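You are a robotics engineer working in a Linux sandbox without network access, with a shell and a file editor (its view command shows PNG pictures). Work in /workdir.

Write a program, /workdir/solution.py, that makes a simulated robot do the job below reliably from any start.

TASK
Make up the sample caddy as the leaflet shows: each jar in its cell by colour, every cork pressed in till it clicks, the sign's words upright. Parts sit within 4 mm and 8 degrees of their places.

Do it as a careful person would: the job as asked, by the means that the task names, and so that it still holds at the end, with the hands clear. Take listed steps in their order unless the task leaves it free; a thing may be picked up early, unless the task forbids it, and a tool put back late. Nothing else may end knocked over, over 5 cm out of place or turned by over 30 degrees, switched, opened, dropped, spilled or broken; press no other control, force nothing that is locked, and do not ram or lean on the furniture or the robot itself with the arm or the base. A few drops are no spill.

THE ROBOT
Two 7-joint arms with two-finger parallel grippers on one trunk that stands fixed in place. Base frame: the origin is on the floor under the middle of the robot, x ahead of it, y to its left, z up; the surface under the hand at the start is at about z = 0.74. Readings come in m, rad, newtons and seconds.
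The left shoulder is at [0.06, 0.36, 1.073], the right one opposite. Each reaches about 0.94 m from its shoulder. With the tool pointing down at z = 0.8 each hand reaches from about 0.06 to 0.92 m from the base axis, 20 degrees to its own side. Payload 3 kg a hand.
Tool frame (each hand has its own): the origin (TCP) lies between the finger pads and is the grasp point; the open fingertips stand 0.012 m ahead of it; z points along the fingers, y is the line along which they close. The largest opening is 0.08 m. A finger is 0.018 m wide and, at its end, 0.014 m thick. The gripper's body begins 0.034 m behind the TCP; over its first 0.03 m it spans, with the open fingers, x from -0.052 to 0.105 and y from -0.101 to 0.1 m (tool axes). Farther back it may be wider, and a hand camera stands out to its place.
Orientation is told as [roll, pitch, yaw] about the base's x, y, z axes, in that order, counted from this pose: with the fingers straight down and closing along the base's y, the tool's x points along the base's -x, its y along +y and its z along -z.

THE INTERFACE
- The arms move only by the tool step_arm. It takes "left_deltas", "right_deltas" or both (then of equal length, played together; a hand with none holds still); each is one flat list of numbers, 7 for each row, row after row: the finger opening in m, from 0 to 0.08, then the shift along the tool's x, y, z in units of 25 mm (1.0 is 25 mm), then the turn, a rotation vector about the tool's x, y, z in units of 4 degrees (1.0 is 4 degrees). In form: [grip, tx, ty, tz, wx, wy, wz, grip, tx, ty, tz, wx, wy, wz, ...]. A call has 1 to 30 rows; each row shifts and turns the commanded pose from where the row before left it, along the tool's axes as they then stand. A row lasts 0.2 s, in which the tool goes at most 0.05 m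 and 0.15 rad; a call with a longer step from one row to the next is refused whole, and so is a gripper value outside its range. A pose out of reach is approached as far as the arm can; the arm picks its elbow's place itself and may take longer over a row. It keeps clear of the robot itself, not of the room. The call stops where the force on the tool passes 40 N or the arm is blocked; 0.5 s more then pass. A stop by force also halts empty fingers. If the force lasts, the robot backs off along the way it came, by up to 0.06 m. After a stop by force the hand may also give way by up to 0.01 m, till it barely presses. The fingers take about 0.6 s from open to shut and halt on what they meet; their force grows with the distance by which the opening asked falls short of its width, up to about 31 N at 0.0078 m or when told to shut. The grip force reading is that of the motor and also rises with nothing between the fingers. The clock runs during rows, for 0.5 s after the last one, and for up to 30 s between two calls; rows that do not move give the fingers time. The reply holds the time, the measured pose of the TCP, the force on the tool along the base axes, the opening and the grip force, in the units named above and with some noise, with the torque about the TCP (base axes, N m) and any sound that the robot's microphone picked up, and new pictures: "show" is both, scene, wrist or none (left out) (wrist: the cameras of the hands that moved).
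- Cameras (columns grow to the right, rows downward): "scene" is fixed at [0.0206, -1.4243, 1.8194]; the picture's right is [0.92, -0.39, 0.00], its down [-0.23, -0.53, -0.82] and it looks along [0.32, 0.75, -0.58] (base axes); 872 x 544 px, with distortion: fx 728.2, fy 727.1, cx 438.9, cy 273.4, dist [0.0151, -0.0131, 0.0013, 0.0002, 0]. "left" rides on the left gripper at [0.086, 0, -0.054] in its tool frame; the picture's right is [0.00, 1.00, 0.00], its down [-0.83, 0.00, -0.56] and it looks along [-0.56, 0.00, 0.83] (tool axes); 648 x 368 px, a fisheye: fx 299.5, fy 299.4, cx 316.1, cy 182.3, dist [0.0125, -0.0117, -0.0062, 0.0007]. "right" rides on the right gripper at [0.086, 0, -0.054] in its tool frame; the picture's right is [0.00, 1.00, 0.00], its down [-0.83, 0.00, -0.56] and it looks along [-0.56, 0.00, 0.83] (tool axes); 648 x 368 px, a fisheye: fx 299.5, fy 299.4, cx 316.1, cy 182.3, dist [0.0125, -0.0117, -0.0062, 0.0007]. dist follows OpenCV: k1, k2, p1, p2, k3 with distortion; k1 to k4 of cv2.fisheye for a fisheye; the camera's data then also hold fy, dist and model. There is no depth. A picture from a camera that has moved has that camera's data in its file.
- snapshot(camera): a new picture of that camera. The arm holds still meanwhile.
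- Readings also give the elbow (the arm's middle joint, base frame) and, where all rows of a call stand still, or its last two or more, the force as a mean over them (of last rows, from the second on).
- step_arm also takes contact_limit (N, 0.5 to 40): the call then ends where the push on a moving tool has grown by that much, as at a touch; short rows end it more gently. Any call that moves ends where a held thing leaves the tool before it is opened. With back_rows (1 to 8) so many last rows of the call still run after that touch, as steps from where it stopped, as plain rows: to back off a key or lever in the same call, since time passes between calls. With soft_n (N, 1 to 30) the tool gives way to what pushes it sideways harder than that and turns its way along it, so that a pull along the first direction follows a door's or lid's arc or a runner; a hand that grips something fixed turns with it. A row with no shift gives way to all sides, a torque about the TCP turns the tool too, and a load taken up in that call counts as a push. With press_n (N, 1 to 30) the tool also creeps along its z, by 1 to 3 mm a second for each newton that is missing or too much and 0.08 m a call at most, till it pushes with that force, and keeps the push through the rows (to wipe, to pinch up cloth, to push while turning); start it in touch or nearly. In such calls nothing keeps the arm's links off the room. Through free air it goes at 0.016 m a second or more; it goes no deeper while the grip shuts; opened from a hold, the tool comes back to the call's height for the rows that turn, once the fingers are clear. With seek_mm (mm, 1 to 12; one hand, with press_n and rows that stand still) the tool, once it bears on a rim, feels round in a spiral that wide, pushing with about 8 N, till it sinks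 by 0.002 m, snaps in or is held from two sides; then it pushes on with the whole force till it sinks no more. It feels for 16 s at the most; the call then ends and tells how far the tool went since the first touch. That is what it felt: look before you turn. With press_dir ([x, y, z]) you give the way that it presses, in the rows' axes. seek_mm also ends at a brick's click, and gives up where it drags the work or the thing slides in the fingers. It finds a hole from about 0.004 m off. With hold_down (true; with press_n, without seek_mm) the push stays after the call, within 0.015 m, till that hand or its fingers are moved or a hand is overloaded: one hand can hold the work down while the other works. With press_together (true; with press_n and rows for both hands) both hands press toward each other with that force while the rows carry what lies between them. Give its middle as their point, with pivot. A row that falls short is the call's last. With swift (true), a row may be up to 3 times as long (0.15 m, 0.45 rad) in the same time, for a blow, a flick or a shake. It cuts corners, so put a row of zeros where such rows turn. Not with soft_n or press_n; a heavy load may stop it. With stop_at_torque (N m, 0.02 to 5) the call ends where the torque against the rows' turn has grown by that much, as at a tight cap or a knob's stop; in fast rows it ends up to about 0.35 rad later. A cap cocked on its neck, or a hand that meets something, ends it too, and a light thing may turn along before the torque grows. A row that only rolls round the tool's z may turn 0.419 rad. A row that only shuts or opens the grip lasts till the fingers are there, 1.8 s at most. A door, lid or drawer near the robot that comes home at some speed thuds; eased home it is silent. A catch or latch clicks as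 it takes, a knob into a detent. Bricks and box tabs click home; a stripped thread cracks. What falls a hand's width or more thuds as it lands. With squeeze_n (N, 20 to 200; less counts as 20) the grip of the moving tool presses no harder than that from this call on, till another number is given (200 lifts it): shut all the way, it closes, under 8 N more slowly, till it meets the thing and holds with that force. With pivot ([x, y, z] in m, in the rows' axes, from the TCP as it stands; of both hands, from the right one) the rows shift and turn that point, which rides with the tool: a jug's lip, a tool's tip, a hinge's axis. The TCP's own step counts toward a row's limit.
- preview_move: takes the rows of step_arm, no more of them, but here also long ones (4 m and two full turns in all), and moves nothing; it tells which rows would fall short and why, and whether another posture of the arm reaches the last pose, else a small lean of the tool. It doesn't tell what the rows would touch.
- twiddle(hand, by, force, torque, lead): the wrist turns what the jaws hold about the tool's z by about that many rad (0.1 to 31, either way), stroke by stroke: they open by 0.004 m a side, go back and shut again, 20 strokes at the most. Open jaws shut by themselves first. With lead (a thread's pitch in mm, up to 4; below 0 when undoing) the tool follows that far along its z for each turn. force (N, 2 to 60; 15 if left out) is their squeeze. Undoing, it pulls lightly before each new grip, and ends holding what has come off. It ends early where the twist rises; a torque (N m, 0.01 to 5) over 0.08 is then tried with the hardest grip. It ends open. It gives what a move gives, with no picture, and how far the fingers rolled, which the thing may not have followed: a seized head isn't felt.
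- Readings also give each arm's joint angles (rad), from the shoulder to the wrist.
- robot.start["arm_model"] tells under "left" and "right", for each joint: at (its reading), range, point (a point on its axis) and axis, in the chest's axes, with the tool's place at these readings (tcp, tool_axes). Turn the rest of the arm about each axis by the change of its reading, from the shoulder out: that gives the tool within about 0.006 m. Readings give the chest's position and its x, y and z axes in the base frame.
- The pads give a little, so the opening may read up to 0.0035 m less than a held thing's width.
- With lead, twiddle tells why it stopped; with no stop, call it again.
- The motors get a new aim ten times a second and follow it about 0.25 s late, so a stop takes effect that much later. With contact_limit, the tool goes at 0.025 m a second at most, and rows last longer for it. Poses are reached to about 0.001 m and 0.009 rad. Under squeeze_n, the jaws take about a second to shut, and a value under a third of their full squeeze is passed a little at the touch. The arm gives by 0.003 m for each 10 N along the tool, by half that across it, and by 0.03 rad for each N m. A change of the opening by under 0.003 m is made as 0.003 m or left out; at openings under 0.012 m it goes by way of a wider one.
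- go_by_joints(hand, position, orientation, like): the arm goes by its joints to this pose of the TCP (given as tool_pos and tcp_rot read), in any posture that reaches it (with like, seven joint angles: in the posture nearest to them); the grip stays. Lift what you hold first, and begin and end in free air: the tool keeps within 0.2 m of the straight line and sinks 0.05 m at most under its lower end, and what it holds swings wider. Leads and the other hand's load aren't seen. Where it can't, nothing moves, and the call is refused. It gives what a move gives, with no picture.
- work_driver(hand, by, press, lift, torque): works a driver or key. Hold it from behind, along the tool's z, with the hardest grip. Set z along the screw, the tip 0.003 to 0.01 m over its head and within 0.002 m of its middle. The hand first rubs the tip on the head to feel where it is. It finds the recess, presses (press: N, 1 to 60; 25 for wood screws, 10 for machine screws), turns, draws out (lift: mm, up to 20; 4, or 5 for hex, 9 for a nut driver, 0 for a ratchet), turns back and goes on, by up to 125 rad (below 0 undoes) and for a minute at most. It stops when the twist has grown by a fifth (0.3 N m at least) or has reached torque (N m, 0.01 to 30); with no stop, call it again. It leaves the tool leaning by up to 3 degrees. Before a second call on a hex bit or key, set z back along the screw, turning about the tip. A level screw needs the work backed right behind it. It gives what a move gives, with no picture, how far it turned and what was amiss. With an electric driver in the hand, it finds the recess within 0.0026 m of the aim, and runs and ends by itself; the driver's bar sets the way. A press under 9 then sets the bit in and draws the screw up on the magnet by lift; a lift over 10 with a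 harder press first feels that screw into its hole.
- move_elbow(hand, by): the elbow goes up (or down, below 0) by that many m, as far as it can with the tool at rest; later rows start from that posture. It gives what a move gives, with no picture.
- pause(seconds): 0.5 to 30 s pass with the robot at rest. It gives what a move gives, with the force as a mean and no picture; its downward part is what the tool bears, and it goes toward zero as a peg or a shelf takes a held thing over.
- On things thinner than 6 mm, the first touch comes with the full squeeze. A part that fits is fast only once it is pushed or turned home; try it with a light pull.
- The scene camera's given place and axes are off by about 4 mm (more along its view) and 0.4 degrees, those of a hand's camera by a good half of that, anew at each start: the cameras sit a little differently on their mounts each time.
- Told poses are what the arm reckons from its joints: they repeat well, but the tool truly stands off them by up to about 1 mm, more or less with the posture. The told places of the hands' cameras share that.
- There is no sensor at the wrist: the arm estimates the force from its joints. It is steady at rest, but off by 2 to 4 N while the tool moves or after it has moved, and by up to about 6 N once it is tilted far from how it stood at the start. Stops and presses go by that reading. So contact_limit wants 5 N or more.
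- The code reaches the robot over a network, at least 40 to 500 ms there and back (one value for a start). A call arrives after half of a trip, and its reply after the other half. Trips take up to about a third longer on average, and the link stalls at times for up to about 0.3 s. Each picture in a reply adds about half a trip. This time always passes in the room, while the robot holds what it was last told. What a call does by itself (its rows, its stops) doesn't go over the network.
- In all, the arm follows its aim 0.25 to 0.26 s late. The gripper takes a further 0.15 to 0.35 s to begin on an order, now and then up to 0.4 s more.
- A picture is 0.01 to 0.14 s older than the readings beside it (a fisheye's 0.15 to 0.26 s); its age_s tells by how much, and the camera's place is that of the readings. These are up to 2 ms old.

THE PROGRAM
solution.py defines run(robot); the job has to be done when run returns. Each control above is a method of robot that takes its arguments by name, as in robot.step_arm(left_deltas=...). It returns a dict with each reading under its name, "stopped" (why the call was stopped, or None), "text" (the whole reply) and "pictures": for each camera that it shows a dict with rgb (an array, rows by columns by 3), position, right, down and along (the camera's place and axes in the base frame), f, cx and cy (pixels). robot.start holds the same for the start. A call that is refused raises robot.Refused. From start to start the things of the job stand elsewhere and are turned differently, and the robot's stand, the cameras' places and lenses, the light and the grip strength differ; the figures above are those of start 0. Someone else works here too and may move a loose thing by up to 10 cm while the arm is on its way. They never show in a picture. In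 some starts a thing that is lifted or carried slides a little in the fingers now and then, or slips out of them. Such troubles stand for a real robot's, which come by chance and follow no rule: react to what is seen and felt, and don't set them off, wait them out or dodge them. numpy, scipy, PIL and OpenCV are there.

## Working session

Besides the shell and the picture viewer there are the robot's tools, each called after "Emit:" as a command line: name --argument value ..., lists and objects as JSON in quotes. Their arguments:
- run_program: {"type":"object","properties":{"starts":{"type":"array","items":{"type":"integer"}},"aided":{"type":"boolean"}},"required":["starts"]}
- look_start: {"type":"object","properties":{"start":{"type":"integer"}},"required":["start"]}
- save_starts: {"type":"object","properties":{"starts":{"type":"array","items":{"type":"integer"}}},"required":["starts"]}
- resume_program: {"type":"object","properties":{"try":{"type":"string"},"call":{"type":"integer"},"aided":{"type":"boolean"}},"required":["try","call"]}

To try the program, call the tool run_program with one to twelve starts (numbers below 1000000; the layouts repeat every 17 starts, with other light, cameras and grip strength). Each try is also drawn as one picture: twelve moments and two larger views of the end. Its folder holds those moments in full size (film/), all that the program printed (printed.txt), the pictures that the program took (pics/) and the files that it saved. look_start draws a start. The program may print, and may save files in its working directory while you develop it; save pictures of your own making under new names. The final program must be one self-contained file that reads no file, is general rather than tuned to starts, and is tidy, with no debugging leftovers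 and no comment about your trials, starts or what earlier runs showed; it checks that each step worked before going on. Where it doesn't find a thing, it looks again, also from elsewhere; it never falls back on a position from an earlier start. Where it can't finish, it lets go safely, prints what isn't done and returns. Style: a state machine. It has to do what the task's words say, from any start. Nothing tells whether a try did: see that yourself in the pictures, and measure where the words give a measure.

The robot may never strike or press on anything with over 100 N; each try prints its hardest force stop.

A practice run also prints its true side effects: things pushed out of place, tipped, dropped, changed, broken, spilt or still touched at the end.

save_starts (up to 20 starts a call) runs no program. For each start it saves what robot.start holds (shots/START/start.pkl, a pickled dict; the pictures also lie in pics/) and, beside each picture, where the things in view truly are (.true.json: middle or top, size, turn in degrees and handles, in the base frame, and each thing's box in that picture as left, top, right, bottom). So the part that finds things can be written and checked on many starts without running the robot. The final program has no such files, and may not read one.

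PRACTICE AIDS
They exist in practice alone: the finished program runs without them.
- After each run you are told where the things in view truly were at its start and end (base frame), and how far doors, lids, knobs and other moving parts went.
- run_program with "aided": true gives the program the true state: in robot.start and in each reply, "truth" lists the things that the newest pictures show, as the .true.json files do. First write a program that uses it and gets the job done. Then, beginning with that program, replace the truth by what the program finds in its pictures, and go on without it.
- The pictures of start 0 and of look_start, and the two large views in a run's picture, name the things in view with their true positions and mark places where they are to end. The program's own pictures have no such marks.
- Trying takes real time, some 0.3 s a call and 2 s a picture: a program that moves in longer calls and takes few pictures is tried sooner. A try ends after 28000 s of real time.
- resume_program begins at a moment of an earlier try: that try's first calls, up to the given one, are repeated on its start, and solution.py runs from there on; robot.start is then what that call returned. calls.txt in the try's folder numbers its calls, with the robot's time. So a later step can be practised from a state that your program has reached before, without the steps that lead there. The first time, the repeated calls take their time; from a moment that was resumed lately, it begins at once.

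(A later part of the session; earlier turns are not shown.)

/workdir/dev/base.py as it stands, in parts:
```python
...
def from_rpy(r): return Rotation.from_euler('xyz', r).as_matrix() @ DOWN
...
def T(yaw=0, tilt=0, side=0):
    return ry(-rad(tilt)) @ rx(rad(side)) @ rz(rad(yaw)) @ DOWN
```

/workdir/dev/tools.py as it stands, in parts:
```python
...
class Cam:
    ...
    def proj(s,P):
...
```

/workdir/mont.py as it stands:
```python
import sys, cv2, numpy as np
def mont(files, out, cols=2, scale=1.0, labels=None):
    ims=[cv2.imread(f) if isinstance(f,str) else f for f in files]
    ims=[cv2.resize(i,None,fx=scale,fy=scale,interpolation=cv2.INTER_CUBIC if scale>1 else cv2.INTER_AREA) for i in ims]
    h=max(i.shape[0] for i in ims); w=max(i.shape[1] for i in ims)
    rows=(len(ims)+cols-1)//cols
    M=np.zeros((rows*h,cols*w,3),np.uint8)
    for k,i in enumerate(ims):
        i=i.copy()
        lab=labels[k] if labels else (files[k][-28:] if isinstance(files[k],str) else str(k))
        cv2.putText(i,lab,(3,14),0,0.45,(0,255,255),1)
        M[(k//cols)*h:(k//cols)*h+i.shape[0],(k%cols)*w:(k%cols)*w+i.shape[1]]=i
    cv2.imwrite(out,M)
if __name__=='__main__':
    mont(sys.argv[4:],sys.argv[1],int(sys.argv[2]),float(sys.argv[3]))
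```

Emit:
run_program --starts '[9,16]' --aided true

```text
start 9: the program ran to its end; ended at 93 s after 44 calls; force stops 0; side effects: caddy header is still touched; picture: runs/006_start9/film.png
truly, at the start (base frame, m): sample caddy middle [0.746, -0.032, 0.762], turned -90.0 degrees; long divider middle [0.841, -0.272, 0.768], turned -90.0 degrees; short divider middle [0.796, -0.272, 0.768], turned -90.0 degrees; short divider middle [0.751, -0.272, 0.768], turned -90.0 degrees; sample jar middle [0.625, 0.254, 0.778], turned 168.0 degrees; sample jar middle [0.8, 0.399, 0.778], turned -17.0 degrees; sample jar middle [0.67, 0.468, 0.77], turned 172.0 degrees; sample jar middle [0.829, 0.146, 0.778], turned 63.0 degrees; sample jar middle [0.73, 0.165, 0.778], turned 111.0 degrees; sample jar middle [0.846, 0.242, 0.778], turned -138.0 degrees; sample spoon middle [0.836, -0.422, 0.802], turned -90.0 degrees; header sign middle [0.886, -0.272, 0.805], turned -90.0 degrees; cork stopper middle [0.673, -0.297, 0.759], turned -19.0 degrees; cork stopper middle [0.865, -0.044, 0.751], turned -156.0 degrees; cork stopper middle [0.562, -0.122, 0.751], turned -117.0 degrees; cork stopper middle [0.683, -0.533, 0.751], turned -9.0 degrees
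truly, at the end (base frame, m): sample caddy middle [0.746, -0.032, 0.762], turned -90.0 degrees; long divider middle [0.738, -0.015, 0.774], turned -90.0 degrees; short divider middle [0.796, -0.271, 0.768], turned -89.0 degrees; short divider middle [0.751, -0.272, 0.768], turned -89.0 degrees; sample jar middle [0.625, 0.254, 0.778], turned 168.0 degrees; sample jar middle [0.8, 0.399, 0.778], turned -17.0 degrees; sample jar middle [0.67, 0.468, 0.77], turned 172.0 degrees; sample jar middle [0.829, 0.146, 0.778], turned 63.0 degrees; sample jar middle [0.73, 0.165, 0.778], turned 111.0 degrees; sample jar middle [0.846, 0.242, 0.778], turned -138.0 degrees; sample spoon middle [0.838, -0.421, 0.802], turned -91.0 degrees; header sign middle [0.45, 0.3, 0.945], turned -90.0 degrees; cork stopper middle [0.673, -0.297, 0.759], turned -19.0 degrees; cork stopper middle [0.865, -0.044, 0.751], turned -156.0 degrees; cork stopper middle [0.562, -0.122, 0.751], turned -117.0 degrees; cork stopper middle [0.683, -0.533, 0.751], turned -9.0 degrees
.1 -0.3] [-0.09 -0.11 -0.01] F [2.4, -0.8, 0.0] [0.06, 0.17, -0.05] w 0.0022 t 73.9
   TEXT ["stopped in row 5 (right hand): the force on the tool changed by as much as was asked; the commanded pose now lies on the row's line, as far along as the tool got"]
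right go [ 0.7385 -0.013   0.808 ] err [ 0.1  0.2 13.7] [ 0.37 -0.11  0.16] F [1.9, -0.8, 0.9] [0.13, 0.25, 0.05] w 0.0022 t 76.0
   TRUE long divider [0.738, -0.01, 0.803] -90.0 1 [0.782, 0.824]
offset 0 0.0015
right go [ 0.7385 -0.0145  0.826 ] err [ 0.  -0.5  0.5] [-0.32 -0.11  0.16] F [1.9, 0.6, -0.9] [-0.13, 0.25, -0.05] w 0.0022 t 77.3
   TEXT ["stopped in row 5 (right hand): the force on the tool changed by as much as was asked; the commanded pose now lies on the row's line, as far along as the tool got"]
right go [ 0.7385 -0.0145  0.808 ] err [-0.2  0.2 14.4] [-0.09 -0.11  0.05] F [2.5, 0.5, -0.6] [0.01, 0.25, -0.22] w 0.0022 t 79.3
   TRUE long divider [0.738, -0.012, 0.804] -90.0 0 [0.784, 0.824]
offset 0 0
right go [ 0.7385 -0.016   0.826 ] err [ 0.   0.  -0.1] [-0.09 -0.11  0.16] F [1.8, -0.8, -1.5] [-0.02, 0.17, -0.05] w 0.0022 t 80.5
   TEXT ["stopped in row 5 (right hand): the force on the tool changed by as much as was asked; the commanded pose now lies on the row's line, as far along as the tool got"]
right go [ 0.7385 -0.016   0.808 ] err [ 0.2  0.4 13.9] [ 0.2  -0.11  0.16] F [1.8, -0.5, 0.5] [0.03, 0.28, 0.04] w 0.0022 t 82.8
   TRUE long divider [0.739, -0.013, 0.803] -90.0 0 [0.783, 0.824]
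   TEXT ["stopped in row 4 (right hand): the force on the tool changed by as much as was asked; the commanded pose now lies on the row's line, as far along as the tool got"]
right go [ 0.7385 -0.016   0.785 ] err [ 0.  -0.2 36.3] [-0.09 -0.11  0.22] F [1.6, -2.8, 1.0] [0.02, 0.13, -0.12] w 0.0022 t 84.6
   TRUE long divider [0.738, -0.014, 0.803] -90.0 0 [0.783, 0.823]
   TEXT ['the right tool went since the first touch: [-0.0004, -0.0008, -0.0279]', 'stopped in row 2 (right hand): it sank and bears again, or is held from two sides; the commanded pose is now the measured one']
[ 0.7382 -0.0176  0.7921]
   TRUE long divider [0.738, -0.016, 0.774] -90.0 0 [0.754, 0.794]
right grip 0.02 -> 0.0202 0.0 [1.0, -0.3, 2.1] [0.0, 0.05, -0.12] t 90.9
   TRUE long divider [0.738, -0.015, 0.774] -90.0 0 [0.754, 0.794]
   TRUE sample caddy [0.746, -0.032, 0.762] -90.0 0 [0.74, 0.784]
right go [ 0.7382 -0.0176  0.8521] err [0.2 0.2 0.5] [-0.2  -0.11 -0.12] F [1.9, 0.0, -1.0] [-0.1, 0.26, -0.07] w 0.0202 t 92.3

start 16: the program ran to its end; ended at 36 s after 20 calls; force stops 0; side effects: caddy header is still touched; picture: runs/006_start16/film.png
truly, at the start (base frame, m): sample caddy middle [0.776, 0.095, 0.762], turned 178.0 degrees; long divider middle [0.891, -0.172, 0.768], turned -90.0 degrees; short divider middle [0.846, -0.172, 0.768], turned -90.0 degrees; short divider middle [0.801, -0.172, 0.768], turned -90.0 degrees; sample jar middle [0.681, 0.358, 0.778], turned -77.0 degrees; sample jar middle [0.851, 0.507, 0.778], turned 47.0 degrees; sample jar middle [0.65, 0.429, 0.778], turned 81.0 degrees; sample jar middle [0.838, 0.235, 0.778], turned -2.0 degrees; sample jar middle [0.675, 0.247, 0.778], turned 9.0 degrees; sample jar middle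 [0.851, 0.358, 0.778], turned -90.0 degrees; sample spoon middle [0.886, -0.322, 0.802], turned -90.0 degrees; header sign middle [0.936, -0.172, 0.805], turned -90.0 degrees; cork stopper middle [0.648, -0.131, 0.759], turned 127.0 degrees; cork stopper middle [0.782, -0.304, 0.759], turned 72.0 degrees; cork stopper middle [0.544, -0.064, 0.751], turned 105.0 degrees; cork stopper middle [0.665, -0.045, 0.756], turned 179.0 degrees
truly, at the end (base frame, m): sample caddy middle [0.776, 0.095, 0.762], turned 178.0 degrees; long divider middle [0.827, -0.117, 0.768], turned -86.0 degrees; short divider middle [0.781, -0.12, 0.768], turned -86.0 degrees; short divider middle [0.738, -0.123, 0.768], turned -86.0 degrees; sample jar middle [0.681, 0.358, 0.778], turned -77.0 degrees; sample jar middle [0.851, 0.507, 0.778], turned 47.0 degrees; sample jar middle [0.65, 0.429, 0.778], turned 81.0 degrees; sample jar middle [0.838, 0.235, 0.778], turned -2.0 degrees; sample jar middle [0.675, 0.247, 0.778], turned 9.0 degrees; sample jar middle [0.851, 0.358, 0.778], turned -90.0 degrees; sample spoon middle [0.832, -0.267, 0.802], turned -88.0 degrees; header sign middle [0.45, 0.3, 0.944], turned -90.0 degrees; cork stopper middle [0.57, -0.093, 0.759], turned 132.0 degrees; cork stopper middle [0.713, -0.256, 0.759], turned 69.0 degrees; cork stopper middle [0.544, -0.064, 0.751], turned 105.0 degrees; cork stopper middle [0.611, -0.017, 0.756], turned -3.0 degrees
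6 -0.187  0.867] err [-2.8 -0.1 -1.3] [0.1  0.95 0.04] F [-3.6, -1.6, -1.1] [0.08, 0.42, -0.05] w 0.0081 t 10.5
   TRUE header sign [0.937, -0.171, 0.808] -90.0 0 [0.751, 0.866]
right go [ 0.9333 -0.187   0.872 ] err [-2.1  0.8 -2.1] [0.1  0.95 0.04] F [-2.8, -0.5, -2.1] [0.18, 0.55, -0.16] w 0.0075 t 11.4
   TRUE header sign [0.936, -0.17, 0.812] -90.0 2 [0.755, 0.87]
right go [ 0.9306 -0.187   0.877 ] err [-1.7  0.4 -2. ] [0.1  0.95 0.04] F [-3.3, 0.5, -4.9] [-0.04, 0.34, -0.22] w 0.0069 t 12.4
   TRUE header sign [0.936, -0.171, 0.817] -90.0 4 [0.76, 0.875]
right go [ 0.9279 -0.187   0.882 ] err [-0.8 -0.1  0.3] [ 0.13  0.73 -0.04] F [-1.7, -0.5, -3.8] [0.04, 0.45, -0.19] w 0.0064 t 14.1
   TRUE header sign [0.936, -0.171, 0.825] -90.0 6 [0.767, 0.882]
right go [ 0.9252 -0.187   0.887 ] err [-0.4  0.3  0.7] [0.03 0.27 0.22] F [-1.4, -1.1, -3.4] [0.12, 0.42, -0.15] w 0.0061 t 15.2
   TRUE header sign [0.935, -0.171, 0.83] -90.0 8 [0.772, 0.888]
right go [ 0.9225 -0.187   0.892 ] err [0.1 0.1 0.1] [0.11 0.18 0.13] F [-0.2, 1.0, -5.7] [0.19, 0.29, -0.15] w 0.0059 t 16.2
   TRUE header sign [0.934, -0.171, 0.835] -90.0 9 [0.777, 0.892]
right go [ 0.886 -0.187  0.952] err [ 0.   0.5 -1.1] [0.11 0.18 0.13] F [0.1, 0.4, -5.3] [0.11, 0.44, -0.2] w 0.0031 t 17.5
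   TRUE header sign [0.907, -0.171, 0.896] -90.0 20 [0.841, 0.951]
   TRUE long divider [0.88, -0.172, 0.837] -90.0 19 [0.818, 0.857]
left go [0.5   0.235 1.08 ] err [ 0.2 -0.6  0.4] [ 0.01 -0.   -0.13] F [-0.1, -1.9, 1.0] [0.25, -0.13, -0.03] w 0.08 t 21.1
left grip 0.03 -> 0.0299 0.1 [-0.4, -2.3, 0.9] [0.29, -0.22, 0.01] t 22.5
right go [0.5   0.085 1.   ] err [-0.3  0.   0.7] [-0.   -0.22  0.45] F [-0.1, 0.4, -0.8] [0.05, -0.1, -0.01] w 0.0023 t 26.4
   TRUE header sign [0.499, 0.101, 0.941] -89.0 1 [0.883, 0.999]
left go [0.5   0.15  0.998] err [ 0.3 -0.1  0.1] [ 0.01  0.09 -0.09] F [-0.6, -1.1, 2.0] [0.39, -0.1, 0.1] w 0.0299 t 29.4
left grip 0.0 -> 0.0025 26.9 [-0.3, -1.0, 2.0] [0.38, -0.1, 0.1] t 30.6
right grip 0.03 -> 0.0304 0.1 [0.4, -0.9, -0.8] [0.19, 0.01, 0.02] t 32.5
   TRUE header sign [0.501, 0.1, 0.942] -90.0 1 [0.884, 1.0]
right go [0.5  0.05 1.06] err [-0.4 -0.7  1. ] [ 0.11 -0.16  0.07] F [-0.2, 0.2, 0.2] [-0.02, -0.01, -0.06] w 0.0304 t 33.9
   TRUE header sign [0.501, 0.1, 0.942] -90.0 1 [0.883, 1.0]
left go [0.45 0.35 1.  ] err [ 0.  -0.5  0.2] [ 0.01  0.09 -0.09] F [0.6, -2.7, -0.3] [0.17, -0.07, -0.07] w 0.0025 t 35.6
   TRUE header sign [0.45, 0.3, 0.944] -90.0 1 [0.886, 1.002]
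```

```bash
cd /workdir; for R in $(ls -d runs/* | tail -2); do echo $R; cut -c1-300 $R/printed.txt; ls $R/pics | grep png | tr '\n' ' '; done
```

```text
runs/006_start16
right grip 0.04 -> 0.04 0.1 [0.1, -0.1, -0.2] [0.02, 0.0, 0.0] t 1.6
right go [ 0.856 -0.207  0.942] err [-0.2  0.6  0.3] [0.12 0.12 0.06] F [0.0, 0.1, 0.5] [-0.01, 0.09, -0.08] w 0.04 t 5.1
right go [ 0.924 -0.187  0.892] err [-0.4  0.3  0.1] [0.05 0.17 0.08] F [-0.4, 1.2, 0.0] [-0.12, 0.1, -0.17] w 0.04 t 6.8
right go [ 0.936 -0.187  0.862] err [-1.4 -0.6  0.6] [0.06 0.11 0.06] F [-0.3, -0.7, -0.5] [0.09, 0.1, -0.02] w 0.04 t 8.3
right grip 0.0 -> 0.0081 26.9 [-3.2, -1.3, 0.6] [0.19, 0.41, -0.07] t 9.7
   TRUE header sign [0.937, -0.172, 0.805] -90.0 0 [0.748, 0.863]
right go [ 0.936 -0.187  0.867] err [-2.8 -0.1 -1.3] [0.1  0.95 0.04] F [-3.6, -1.6, -1.1] [0.08, 0.42, -0.05] w 0.0081 t 10.5
   TRUE header sign [0.937, -0.171, 0.808] -90.0 0 [0.751, 0.866]
right go [ 0.9333 -0.187   0.872 ] err [-2.1  0.8 -2.1] [0.1  0.95 0.04] F [-2.8, -0.5, -2.1] [0.18, 0.55, -0.16] w 0.0075 t 11.4
   TRUE header sign [0.936, -0.17, 0.812] -90.0 2 [0.755, 0.87]
right go [ 0.9306 -0.187   0.877 ] err [-1.7  0.4 -2. ] [0.1  0.95 0.04] F [-3.3, 0.5, -4.9] [-0.04, 0.34, -0.22] w 0.0069 t 12.4
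   TRUE header sign [0.936, -0.171, 0.817] -90.0 4 [0.76, 0.875]
right go [ 0.9279 -0.187   0.882 ] err [-0.8 -0.1  0.3] [ 0.13  0.73 -0.04] F [-1.7, -0.5, -3.8] [0.04, 0.45, -0.19] w 0.0064 t 14.1
   TRUE header sign [0.936, -0.171, 0.825] -90.0 6 [0.767, 0.882]
right go [ 0.9252 -0.187   0.887 ] err [-0.4  0.3  0.7] [0.03 0.27 0.22] F [-1.4, -1.1, -3.4] [0.12, 0.42, -0.15] w 0.0061 t 15.2
   TRUE header sign [0.935, -0.171, 0.83] -90.0 8 [0.772, 0.888]
right go [ 0.9225 -0.187   0.892 ] err [0.1 0.1 0.1] [0.11 0.18 0.13] F [-0.2, 1.0, -5.7] [0.19, 0.29, -0.15] w 0.0059 t 16.2
   TRUE header sign [0.934, -0.171, 0.835] -90.0 9 [0.777, 0.892]
right go [ 0.886 -0.187  0.952] err [ 0.   0.5 -1.1] [0.11 0.18 0.13] F [0.1, 0.4, -5.3] [0.11, 0.44, -0.2] w 0.0031 t 17.5
   TRUE header sign [0.907, -0.171, 0.896] -90.0 20 [0.841, 0.951]
   TRUE long divider [0.88, -0.172, 0.837] -90.0 19 [0.818, 0.857]
left go [0.5   0.235 1.08 ] err [ 0.2 -0.6  0.4] [ 0.01 -0.   -0.13] F [-0.1, -1.9, 1.0] [0.25, -0.13, -0.03] w 0.08 t 21.1
left grip 0.03 -> 0.0299 0.1 [-0.4, -2.3, 0.9] [0.29, -0.22, 0.01] t 22.5
right go [0.5   0.085 1.   ] err [-0.3  0.   0.7] [-0.   -0.22  0.45] F [-0.1, 0.4, -0.8] [0.05, -0.1, -0.01] w 0.0023 t 26.4
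   TRUE header sign [0.499, 0.101, 0.941] -89.0 1 [0.883, 0.999]
left go [0.5   0.15  0.998] err [ 0.3 -0.1  0.1] [ 0.01  0.09 -0.09] F [-0.6, -1.1, 2.0] [0.39, -0.1, 0.1] w 0.0299 t 29.4
left grip 0.0 -> 0.0025 26.9 [-0.3, -1.0, 2.0] [0.38, -0.1, 0.1] t 30.6
right grip 0.03 -> 0.0304 0.1 [0.4, -0.9, -0.8] [0.19, 0.01, 0.02] t 32.5
   TRUE header sign [0.501, 0.1, 0.942] -90.0 1 [0.884, 1.0]
right go [0.5  0.05 1.06] err [-0.4 -0.7  1. ] [ 0.11 -0.16  0.07] F [-0.2, 0.2, 0.2] [-0.02, -0.01, -0.06] w 0.0304 t 33.9
   TRUE header sign [0.501, 0.1, 0.942] -90.0 1 [0.883, 1.0]
left go [0.45 0.35 1.  ] err [ 0.  -0.5  0.2] [ 0.01  0.09 -0.09] F [0.6, -2.7, -0.3] [0.17, -0.07, -0.07] w 0.0025 t 35.6
   TRUE header sign [0.45, 0.3, 0.944] -90.0 1 [0.886, 1.002]
000_left.png 000_right.png 000_scene.png 005_right.png 006_right.png 015_right.png 019_right.png 019_scene.png 020_left.png 020_scene.png 024_left.png runs/006_start9
right grip 0.04 -> 0.0399 0.0 [0.0, 0.0, -0.1] [-0.06, 0.03, 0.08] t 1.4
right go [ 0.806 -0.307  0.942] err [-0.2  0.1  1.1] [0.02 0.19 0.39] F [0.4, 0.9, 1.0] [-0.17, 0.2, -0.17] w 0.0399 t 5.2
right go [ 0.874 -0.287  0.892] err [ 0.6 -0.3 -0.9] [0.01 0.3  0.08] F [1.7, 0.4, 0.6] [-0.21, 0.26, -0.06] w 0.0399 t 7.5
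right go [ 0.886 -0.287  0.862] err [-0.4 -0.7 -0.7] [0.02 0.19 0.1 ] F [1.4, -0.4, 1.1] [-0.08, 0.18, -0.17] w 0.0399 t 9.3
right grip 0.0 -> 0.0027 40.1 [-0.4, -0.3, 0.8] [0.05, 0.72, -0.15] t 11.2
   TRUE header sign [0.886, -0.272, 0.805] -90.0 2 [0.748, 0.863]
right go [ 0.886 -0.287  0.867] err [-1.8 -0.2 -2.8] [-0.08  1.1  -0.08] F [0.1, -0.1, -5.1] [-0.02, 0.71, -0.18] w 0.0027 t 12.7
   TRUE header sign [0.887, -0.271, 0.808] -90.0 3 [0.751, 0.866]
right go [ 0.8852 -0.287   0.872 ] err [-0.7  0.  -1.3] [-0.01  0.83 -0.07] F [0.5, -0.6, -5.6] [-0.01, 0.73, -0.1] w 0.0026 t 14.1
   TRUE header sign [0.888, -0.271, 0.815] -90.0 4 [0.757, 0.873]
right go [ 0.8844 -0.287   0.877 ] err [-0.2 -0.2 -1.5] [-0.07  0.78 -0.03] F [0.8, -0.8, -4.7] [-0.04, 0.42, -0.1] w 0.0024 t 15.6
   TRUE header sign [0.889, -0.271, 0.82] -90.0 5 [0.762, 0.877]
right go [ 0.8836 -0.287   0.882 ] err [-0.6 -0.4 -1.7] [-0.12  0.67 -0.07] F [1.6, -0.4, -5.9] [-0.11, 0.69, -0.26] w 0.0024 t 17.0
   TRUE header sign [0.888, -0.272, 0.825] -90.0 5 [0.767, 0.882]
right go [ 0.8828 -0.287   0.887 ] err [ 0.9 -0.3  0.7] [0.02 0.08 0.  ] F [1.5, 1.0, -0.1] [-0.1, 0.21, -0.17] w 0.0022 t 18.6
   TRUE header sign [0.891, -0.271, 0.832] -90.0 7 [0.775, 0.889]
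right go [ 0.882 -0.287  0.892] err [ 0.7  0.3 -0.4] [0.02 0.19 0.04] F [0.8, -0.6, -1.4] [-0.12, 0.11, -0.23] w 0.0022 t 20.0
   TRUE header sign [0.89, -0.271, 0.836] -90.0 8 [0.779, 0.893]
right go [ 0.836 -0.287  0.952] err [ 0.4 -0.2 -1.2] [ 0.02  0.19 -0.01] F [2.1, -0.2, -0.2] [-0.01, 0.25, -0.11] w 0.0022 t 21.9
   TRUE header sign [0.844, -0.271, 0.895] -90.0 8 [0.838, 0.953]
   TRUE long divider [0.849, -0.271, 0.768] -90.0 0 [0.748, 0.788]
left go [0.5   0.235 1.08 ] err [-0.2 -0.2  0. ] [-0.39 -0.13  0.04] F [-1.3, -1.7, -1.5] [-0.13, 0.05, 0.38] w 0.0801 t 26.1
left grip 0.03 -> 0.0299 0.0 [-1.3, -1.6, -1.5] [-0.13, 0.04, 0.38] t 28.0
right go [0.5   0.085 1.   ] err [ 0.2 -0.1 -0.8] [0.11 0.11 0.17] F [2.8, 0.0, 0.3] [-0.2, 0.21, -0.14] w 0.0022 t 32.4
   TRUE header sign [0.5, 0.1, 0.943] -90.0 0 [0.885, 1.001]
left go [0.5   0.15  0.998] err [ 0.2 -0.3 -0.1] [-0.34 -0.09  0.18] F [0.1, 0.7, 1.5] [-0.03, 0.14, 0.19] w 0.0299 t 36.4
left grip 0.0 -> 0.0024 40.2 [-0.7, 0.6, 0.9] [-0.09, 0.1, 0.23] t 38.5
right grip 0.03 -> 0.0303 0.1 [2.3, 0.1, 0.7] [-0.12, 0.27, -0.05] t 40.3
   TRUE header sign [0.5, 0.1, 0.943] -90.0 0 [0.885, 1.001]
right go [0.5  0.05 1.06] err [ 0.6 -0.8 -0.5] [0.11 0.   0.01] F [1.0, 0.4, 0.2] [-0.22, 0.08, -0.15] w 0.0303 t 42.1
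   TRUE header sign [0.5, 0.1, 0.943] -90.0 0 [0.885, 1.001]
left go [0.45 0.35 1.  ] err [ 0.4 -0.1 -0.4] [-0.11 -0.04 -0.09] F [-0.1, -0.8, -1.3] [-0.02, 0.14, 0.15] w 0.0024 t 44.4
   TRUE header sign [0.45, 0.3, 0.945] -90.0 0 [0.887, 1.002]
right grip 0.02 -> 0.0202 0.0 [0.7, -0.3, 0.2] [-0.3, 0.16, -0.27] t 46.0
right go [ 0.8   -0.272  0.9  ] err [ 0.4 -0.6  0.6] [0.2  0.17 0.04] F [1.3, 0.4, -0.8] [0.0, 0.17, -0.08] w 0.0202 t 49.5
right go [ 0.841 -0.272  0.815] err [ 0.2 -1.1 -0.1] [0.14 0.17 0.04] F [0.8, -0.6, 0.1] [-0.09, -0.07, 0.04] w 0.0202 t 51.5
right go [ 0.841 -0.272  0.786] err [ 0.7 -1.   0.5] [0.14 0.11 0.03] F [2.1, 0.0, 1.1] [-0.1, 0.18, 0.01] w 0.0202 t 53.2
right grip 0.0 -> 0.0022 39.8 [2.5, -0.2, 1.3] [0.0, 0.06, 0.05] t 55.2
   TRUE long divider [0.842, -0.271, 0.768] -90.0 0 [0.748, 0.788]
right go [ 0.841 -0.272  0.815] err [ 0.6 -1.1  0.3] [0.08 0.11 0.03] F [0.8, 0.2, -1.5] [-0.01, 0.0, -0.27] w 0.0022 t 57.6
   TRUE long divider [0.842, -0.271, 0.797] -90.0 0 [0.777, 0.817]
right go [ 0.8   -0.272  0.85 ] err [ 0.4 -1.3 -0.1] [0.08 0.11 0.03] F [2.4, -0.3, -0.3] [-0.18, 0.2, -0.05] w 0.0022 t 59.5
   TRUE long divider [0.8, -0.271, 0.832] -90.0 0 [0.811, 0.852]
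right go [ 0.7385 -0.016   0.84  ] err [ 1.2 -1.6  1.2] [0.03 0.11 0.03] F [1.8, 0.0, -0.9] [0.0, 0.13, -0.04] w 0.0022 t 62.6
offset 0.003 0
right go [ 0.7415 -0.016   0.826 ] err [ 0.9 -1.2  0.8] [0.08 0.11 0.03] F [1.9, 0.1, 1.3] [-0.03, 0.09, 0.08] w 0.0022 t 64.2
   TEXT ["stopped in row 4 (right hand): the force on the tool changed by as much as was asked; the commanded pose now lies on the row's line, as far along as the tool got"]
right go [ 0.7415 -0.016   0.808 ] err [ 0.8 -1.2 14.6] [0.08 0.11 0.03] F [2.5, 0.4, 2.0] [-0.12, 0.16, 0.09] w 0.0022 t 66.0
   TRUE long divider [0.742, -0.015, 0.804] -90.0 0 [0.784, 0.824]
offset 0.002 0
right go [ 0.7405 -0.016   0.826 ] err [-0.2 -0.3 -0.6] [0.08 0.11 0.03] F [2.1, 0.2, -0.3] [-0.1, 0.23, -0.06] w 0.0022 t 67.3
   TEXT ["stopped in row 5 (right hand): the force on the tool changed by as much as was asked; the commanded pose now lies on the row's line, as far along as the tool got"]
right go [ 0.7405 -0.016   0.808 ] err [ 0.1 -0.2 14.6] [0.08 0.11 0.03] F [1.6, 0.3, 1.3] [-0.22, 0.29, -0.01] w 0.0022 t 69.3
   TRUE long divider [0.74, -0.014, 0.804] -90.0 0 [0.784, 0.824]
offset 0.001 0
right go [ 0.7395 -0.016   0.826 ] err [ 0.1  0.5 -0.4] [0.08 0.11 0.03] F [1.2, 0.4, 0.2] [-0.06, 0.05, -0.13] w 0.0022 t 70.5
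   TEXT ["stopped in row 5 (right hand): the force on the tool changed by as much as was asked; the commanded pose now lies on the row's line, as far along as the tool got"]
right go [ 0.7395 -0.016   0.808 ] err [ 0.   0.4 13.9] [0.6  0.   0.01] F [1.7, 0.2, 0.9] [-0.03, 0.13, -0.06] w 0.0022 t 72.5
   TRUE long divider [0.74, -0.013, 0.803] -90.0 1 [0.782, 0.824]
offset 0 0.003
right go [ 0.7385 -0.013   0.826 ] err [-0.5 -0.1 -0.3] [-0.09 -0.11 -0.01] F [2.4, -0.8, 0.0] [0.06, 0.17, -0.05] w 0.0022 t 73.9
   TEXT ["stopped in row 5 (right hand): the force on the tool changed by as much as was asked; the commanded pose now lies on the row's line, as far along as the tool got"]
right go [ 0.7385 -0.013   0.808 ] err [ 0.1  0.2 13.7] [ 0.37 -0.11  0.16] F [1.9, -0.8, 0.9] [0.13, 0.25, 0.05] w 0.0022 t 76.0
   TRUE long divider [0.738, -0.01, 0.803] -90.0 1 [0.782, 0.824]
offset 0 0.0015
right go [ 0.7385 -0.0145  0.826 ] err [ 0.  -0.5  0.5] [-0.32 -0.11  0.16] F [1.9, 0.6, -0.9] [-0.13, 0.25, -0.05] w 0.0022 t 77.3
   TEXT ["stopped in row 5 (right hand): the force on the tool changed by as much as was asked; the commanded pose now lies on the row's line, as far along as the tool got"]
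right go [ 0.7385 -0.0145  0.808 ] err [-0.2  0.2 14.4] [-0.09 -0.11  0.05] F [2.5, 0.5, -0.6] [0.01, 0.25, -0.22] w 0.0022 t 79.3
   TRUE long divider [0.738, -0.012, 0.804] -90.0 0 [0.784, 0.824]
offset 0 0
right go [ 0.7385 -0.016   0.826 ] err [ 0.   0.  -0.1] [-0.09 -0.11  0.16] F [1.8, -0.8, -1.5] [-0.02, 0.17, -0.05] w 0.0022 t 80.5
   TEXT ["stopped in row 5 (right hand): the force on the tool changed by as much as was asked; the commanded pose now lies on the row's line, as far along as the tool got"]
right go [ 0.7385 -0.016   0.808 ] err [ 0.2  0.4 13.9] [ 0.2  -0.11  0.16] F [1.8, -0.5, 0.5] [0.03, 0.28, 0.04] w 0.0022 t 82.8
   TRUE long divider [0.739, -0.013, 0.803] -90.0 0 [0.783, 0.824]
   TEXT ["stopped in row 4 (right hand): the force on the tool changed by as much as was asked; the commanded pose now lies on the row's line, as far along as the tool got"]
right go [ 0.7385 -0.016   0.785 ] err [ 0.  -0.2 36.3] [-0.09 -0.11  0.22] F [1.6, -2.8, 1.0] [0.02, 0.13, -0.12] w 0.0022 t 84.6
   TRUE long divider [0.738, -0.014, 0.803] -90.0 0 [0.783, 0.823]
   TEXT ['the right tool went since the first touch: [-0.0004, -0.0008, -0.0279]', 'stopped in row 2 (right hand): it sank and bears again, or is held from two sides; the commanded pose is now the measured one']
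[ 0.7382 -0.0176  0.7921]
   TRUE long divider [0.738, -0.016, 0.774] -90.0 0 [0.754, 0.794]
right grip 0.02 -> 0.0202 0.0 [1.0, -0.3, 2.1] [0.0, 0.05, -0.12] t 90.9
   TRUE long divider [0.738, -0.015, 0.774] -90.0 0 [0.754, 0.794]
   TRUE sample caddy [0.746, -0.032, 0.762] -90.0 0 [0.74, 0.784]
right go [ 0.7382 -0.0176  0.8521] err [0.2 0.2 0.5] [-0.2  -0.11 -0.12] F [1.9, 0.0, -1.0] [-0.1, 0.26, -0.07] w 0.0202 t 92.3
000_left.png 000_right.png 000_scene.png 005_right.png 006_right.png 015_right.png 019_right.png 019_scene.png 020_left.png 020_scene.png 025_left.png 030_right.png 031_right.png 034_right.png 049_right.png 052_right.png 053_right.png 056_right.png 
```

```bash
cd /workdir
cd dev; python3 - <<'EOF'
from tools import *
from base import *
import pickle
ims=[]
for i in range(17):
    s=pickle.load(open(f'../shots/{i}/start.pkl','rb'))
    o=''
    for h in ['left','right']:
        c=Cam(s['pictures'][h]); R=from_rpy(s[h+'_tcp_rot']); p=np.array(s[h+'_tool_pos'])
        o+=str(np.round(R.T@(c.pos-p)*1000,1))+str(np.round((R.T@c.R)[:,2],4))+' '
        if i<6:
            im=cv2.resize(c.rgb[236:368,90:250,::-1],None,fx=3,fy=3,interpolation=cv2.INTER_CUBIC)
            for x in (-.009,.009):
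              for z in (.012,-.006):
                for y in (-.04,-.054):
                    uv=c.proj(p+R@[x,y,z]); cv2.circle(im,(int((uv[0]-90+.5)*3),int((uv[1]-236+.5)*3)),2,(0,0,255) if x>0 else (0,255,255),-1)
            ims.append(im)
    if i<8: print(i,o)
mont(ims,'../v/a.png',4,0.8)
EOF
```

```text
0 [ 86.2  -0.8 -54.6][-0.5626  0.001   0.8268] [ 84.7   1.2 -54.4][-0.5633  0.0015  0.8263] 
1 [ 85.1   0.5 -54.2][-5.622e-01  7.000e-04  8.270e-01] [ 86.3  -0.9 -54.1][-0.5619  0.0015  0.8272] 
2 [ 84.9  -0.6 -54.6][-0.5625 -0.0011  0.8268] [ 86.    0.8 -54.3][-5.625e-01  1.000e-04  8.268e-01] 
3 [ 86.5  -0.2 -54.7][-0.5616  0.0012  0.8274] [ 84.6   0.4 -54.4][-0.5617  0.0014  0.8274] 
4 [ 86.2   0.1 -54.5][-0.5625  0.0029  0.8268] [ 84.4  -0.2 -53.9][-5.633e-01  6.000e-04  8.263e-01] 
5 [ 85.9   0.4 -54.6][-0.5626 -0.0023  0.8267] [ 84.5  -0.2 -54.6][-0.5617 -0.0016  0.8273] 
6 [ 85.    0.1 -54.3][-0.5622  0.0037  0.827 ] [ 86.7  -0.1 -54.4][-0.5623  0.0016  0.827 ] 
7 [ 84.9   0.1 -54.5][-5.612e-01  2.000e-04  8.277e-01] [ 86.9   0.  -54.6][-5.608e-01 -1.000e-04  8.279e-01] 
```

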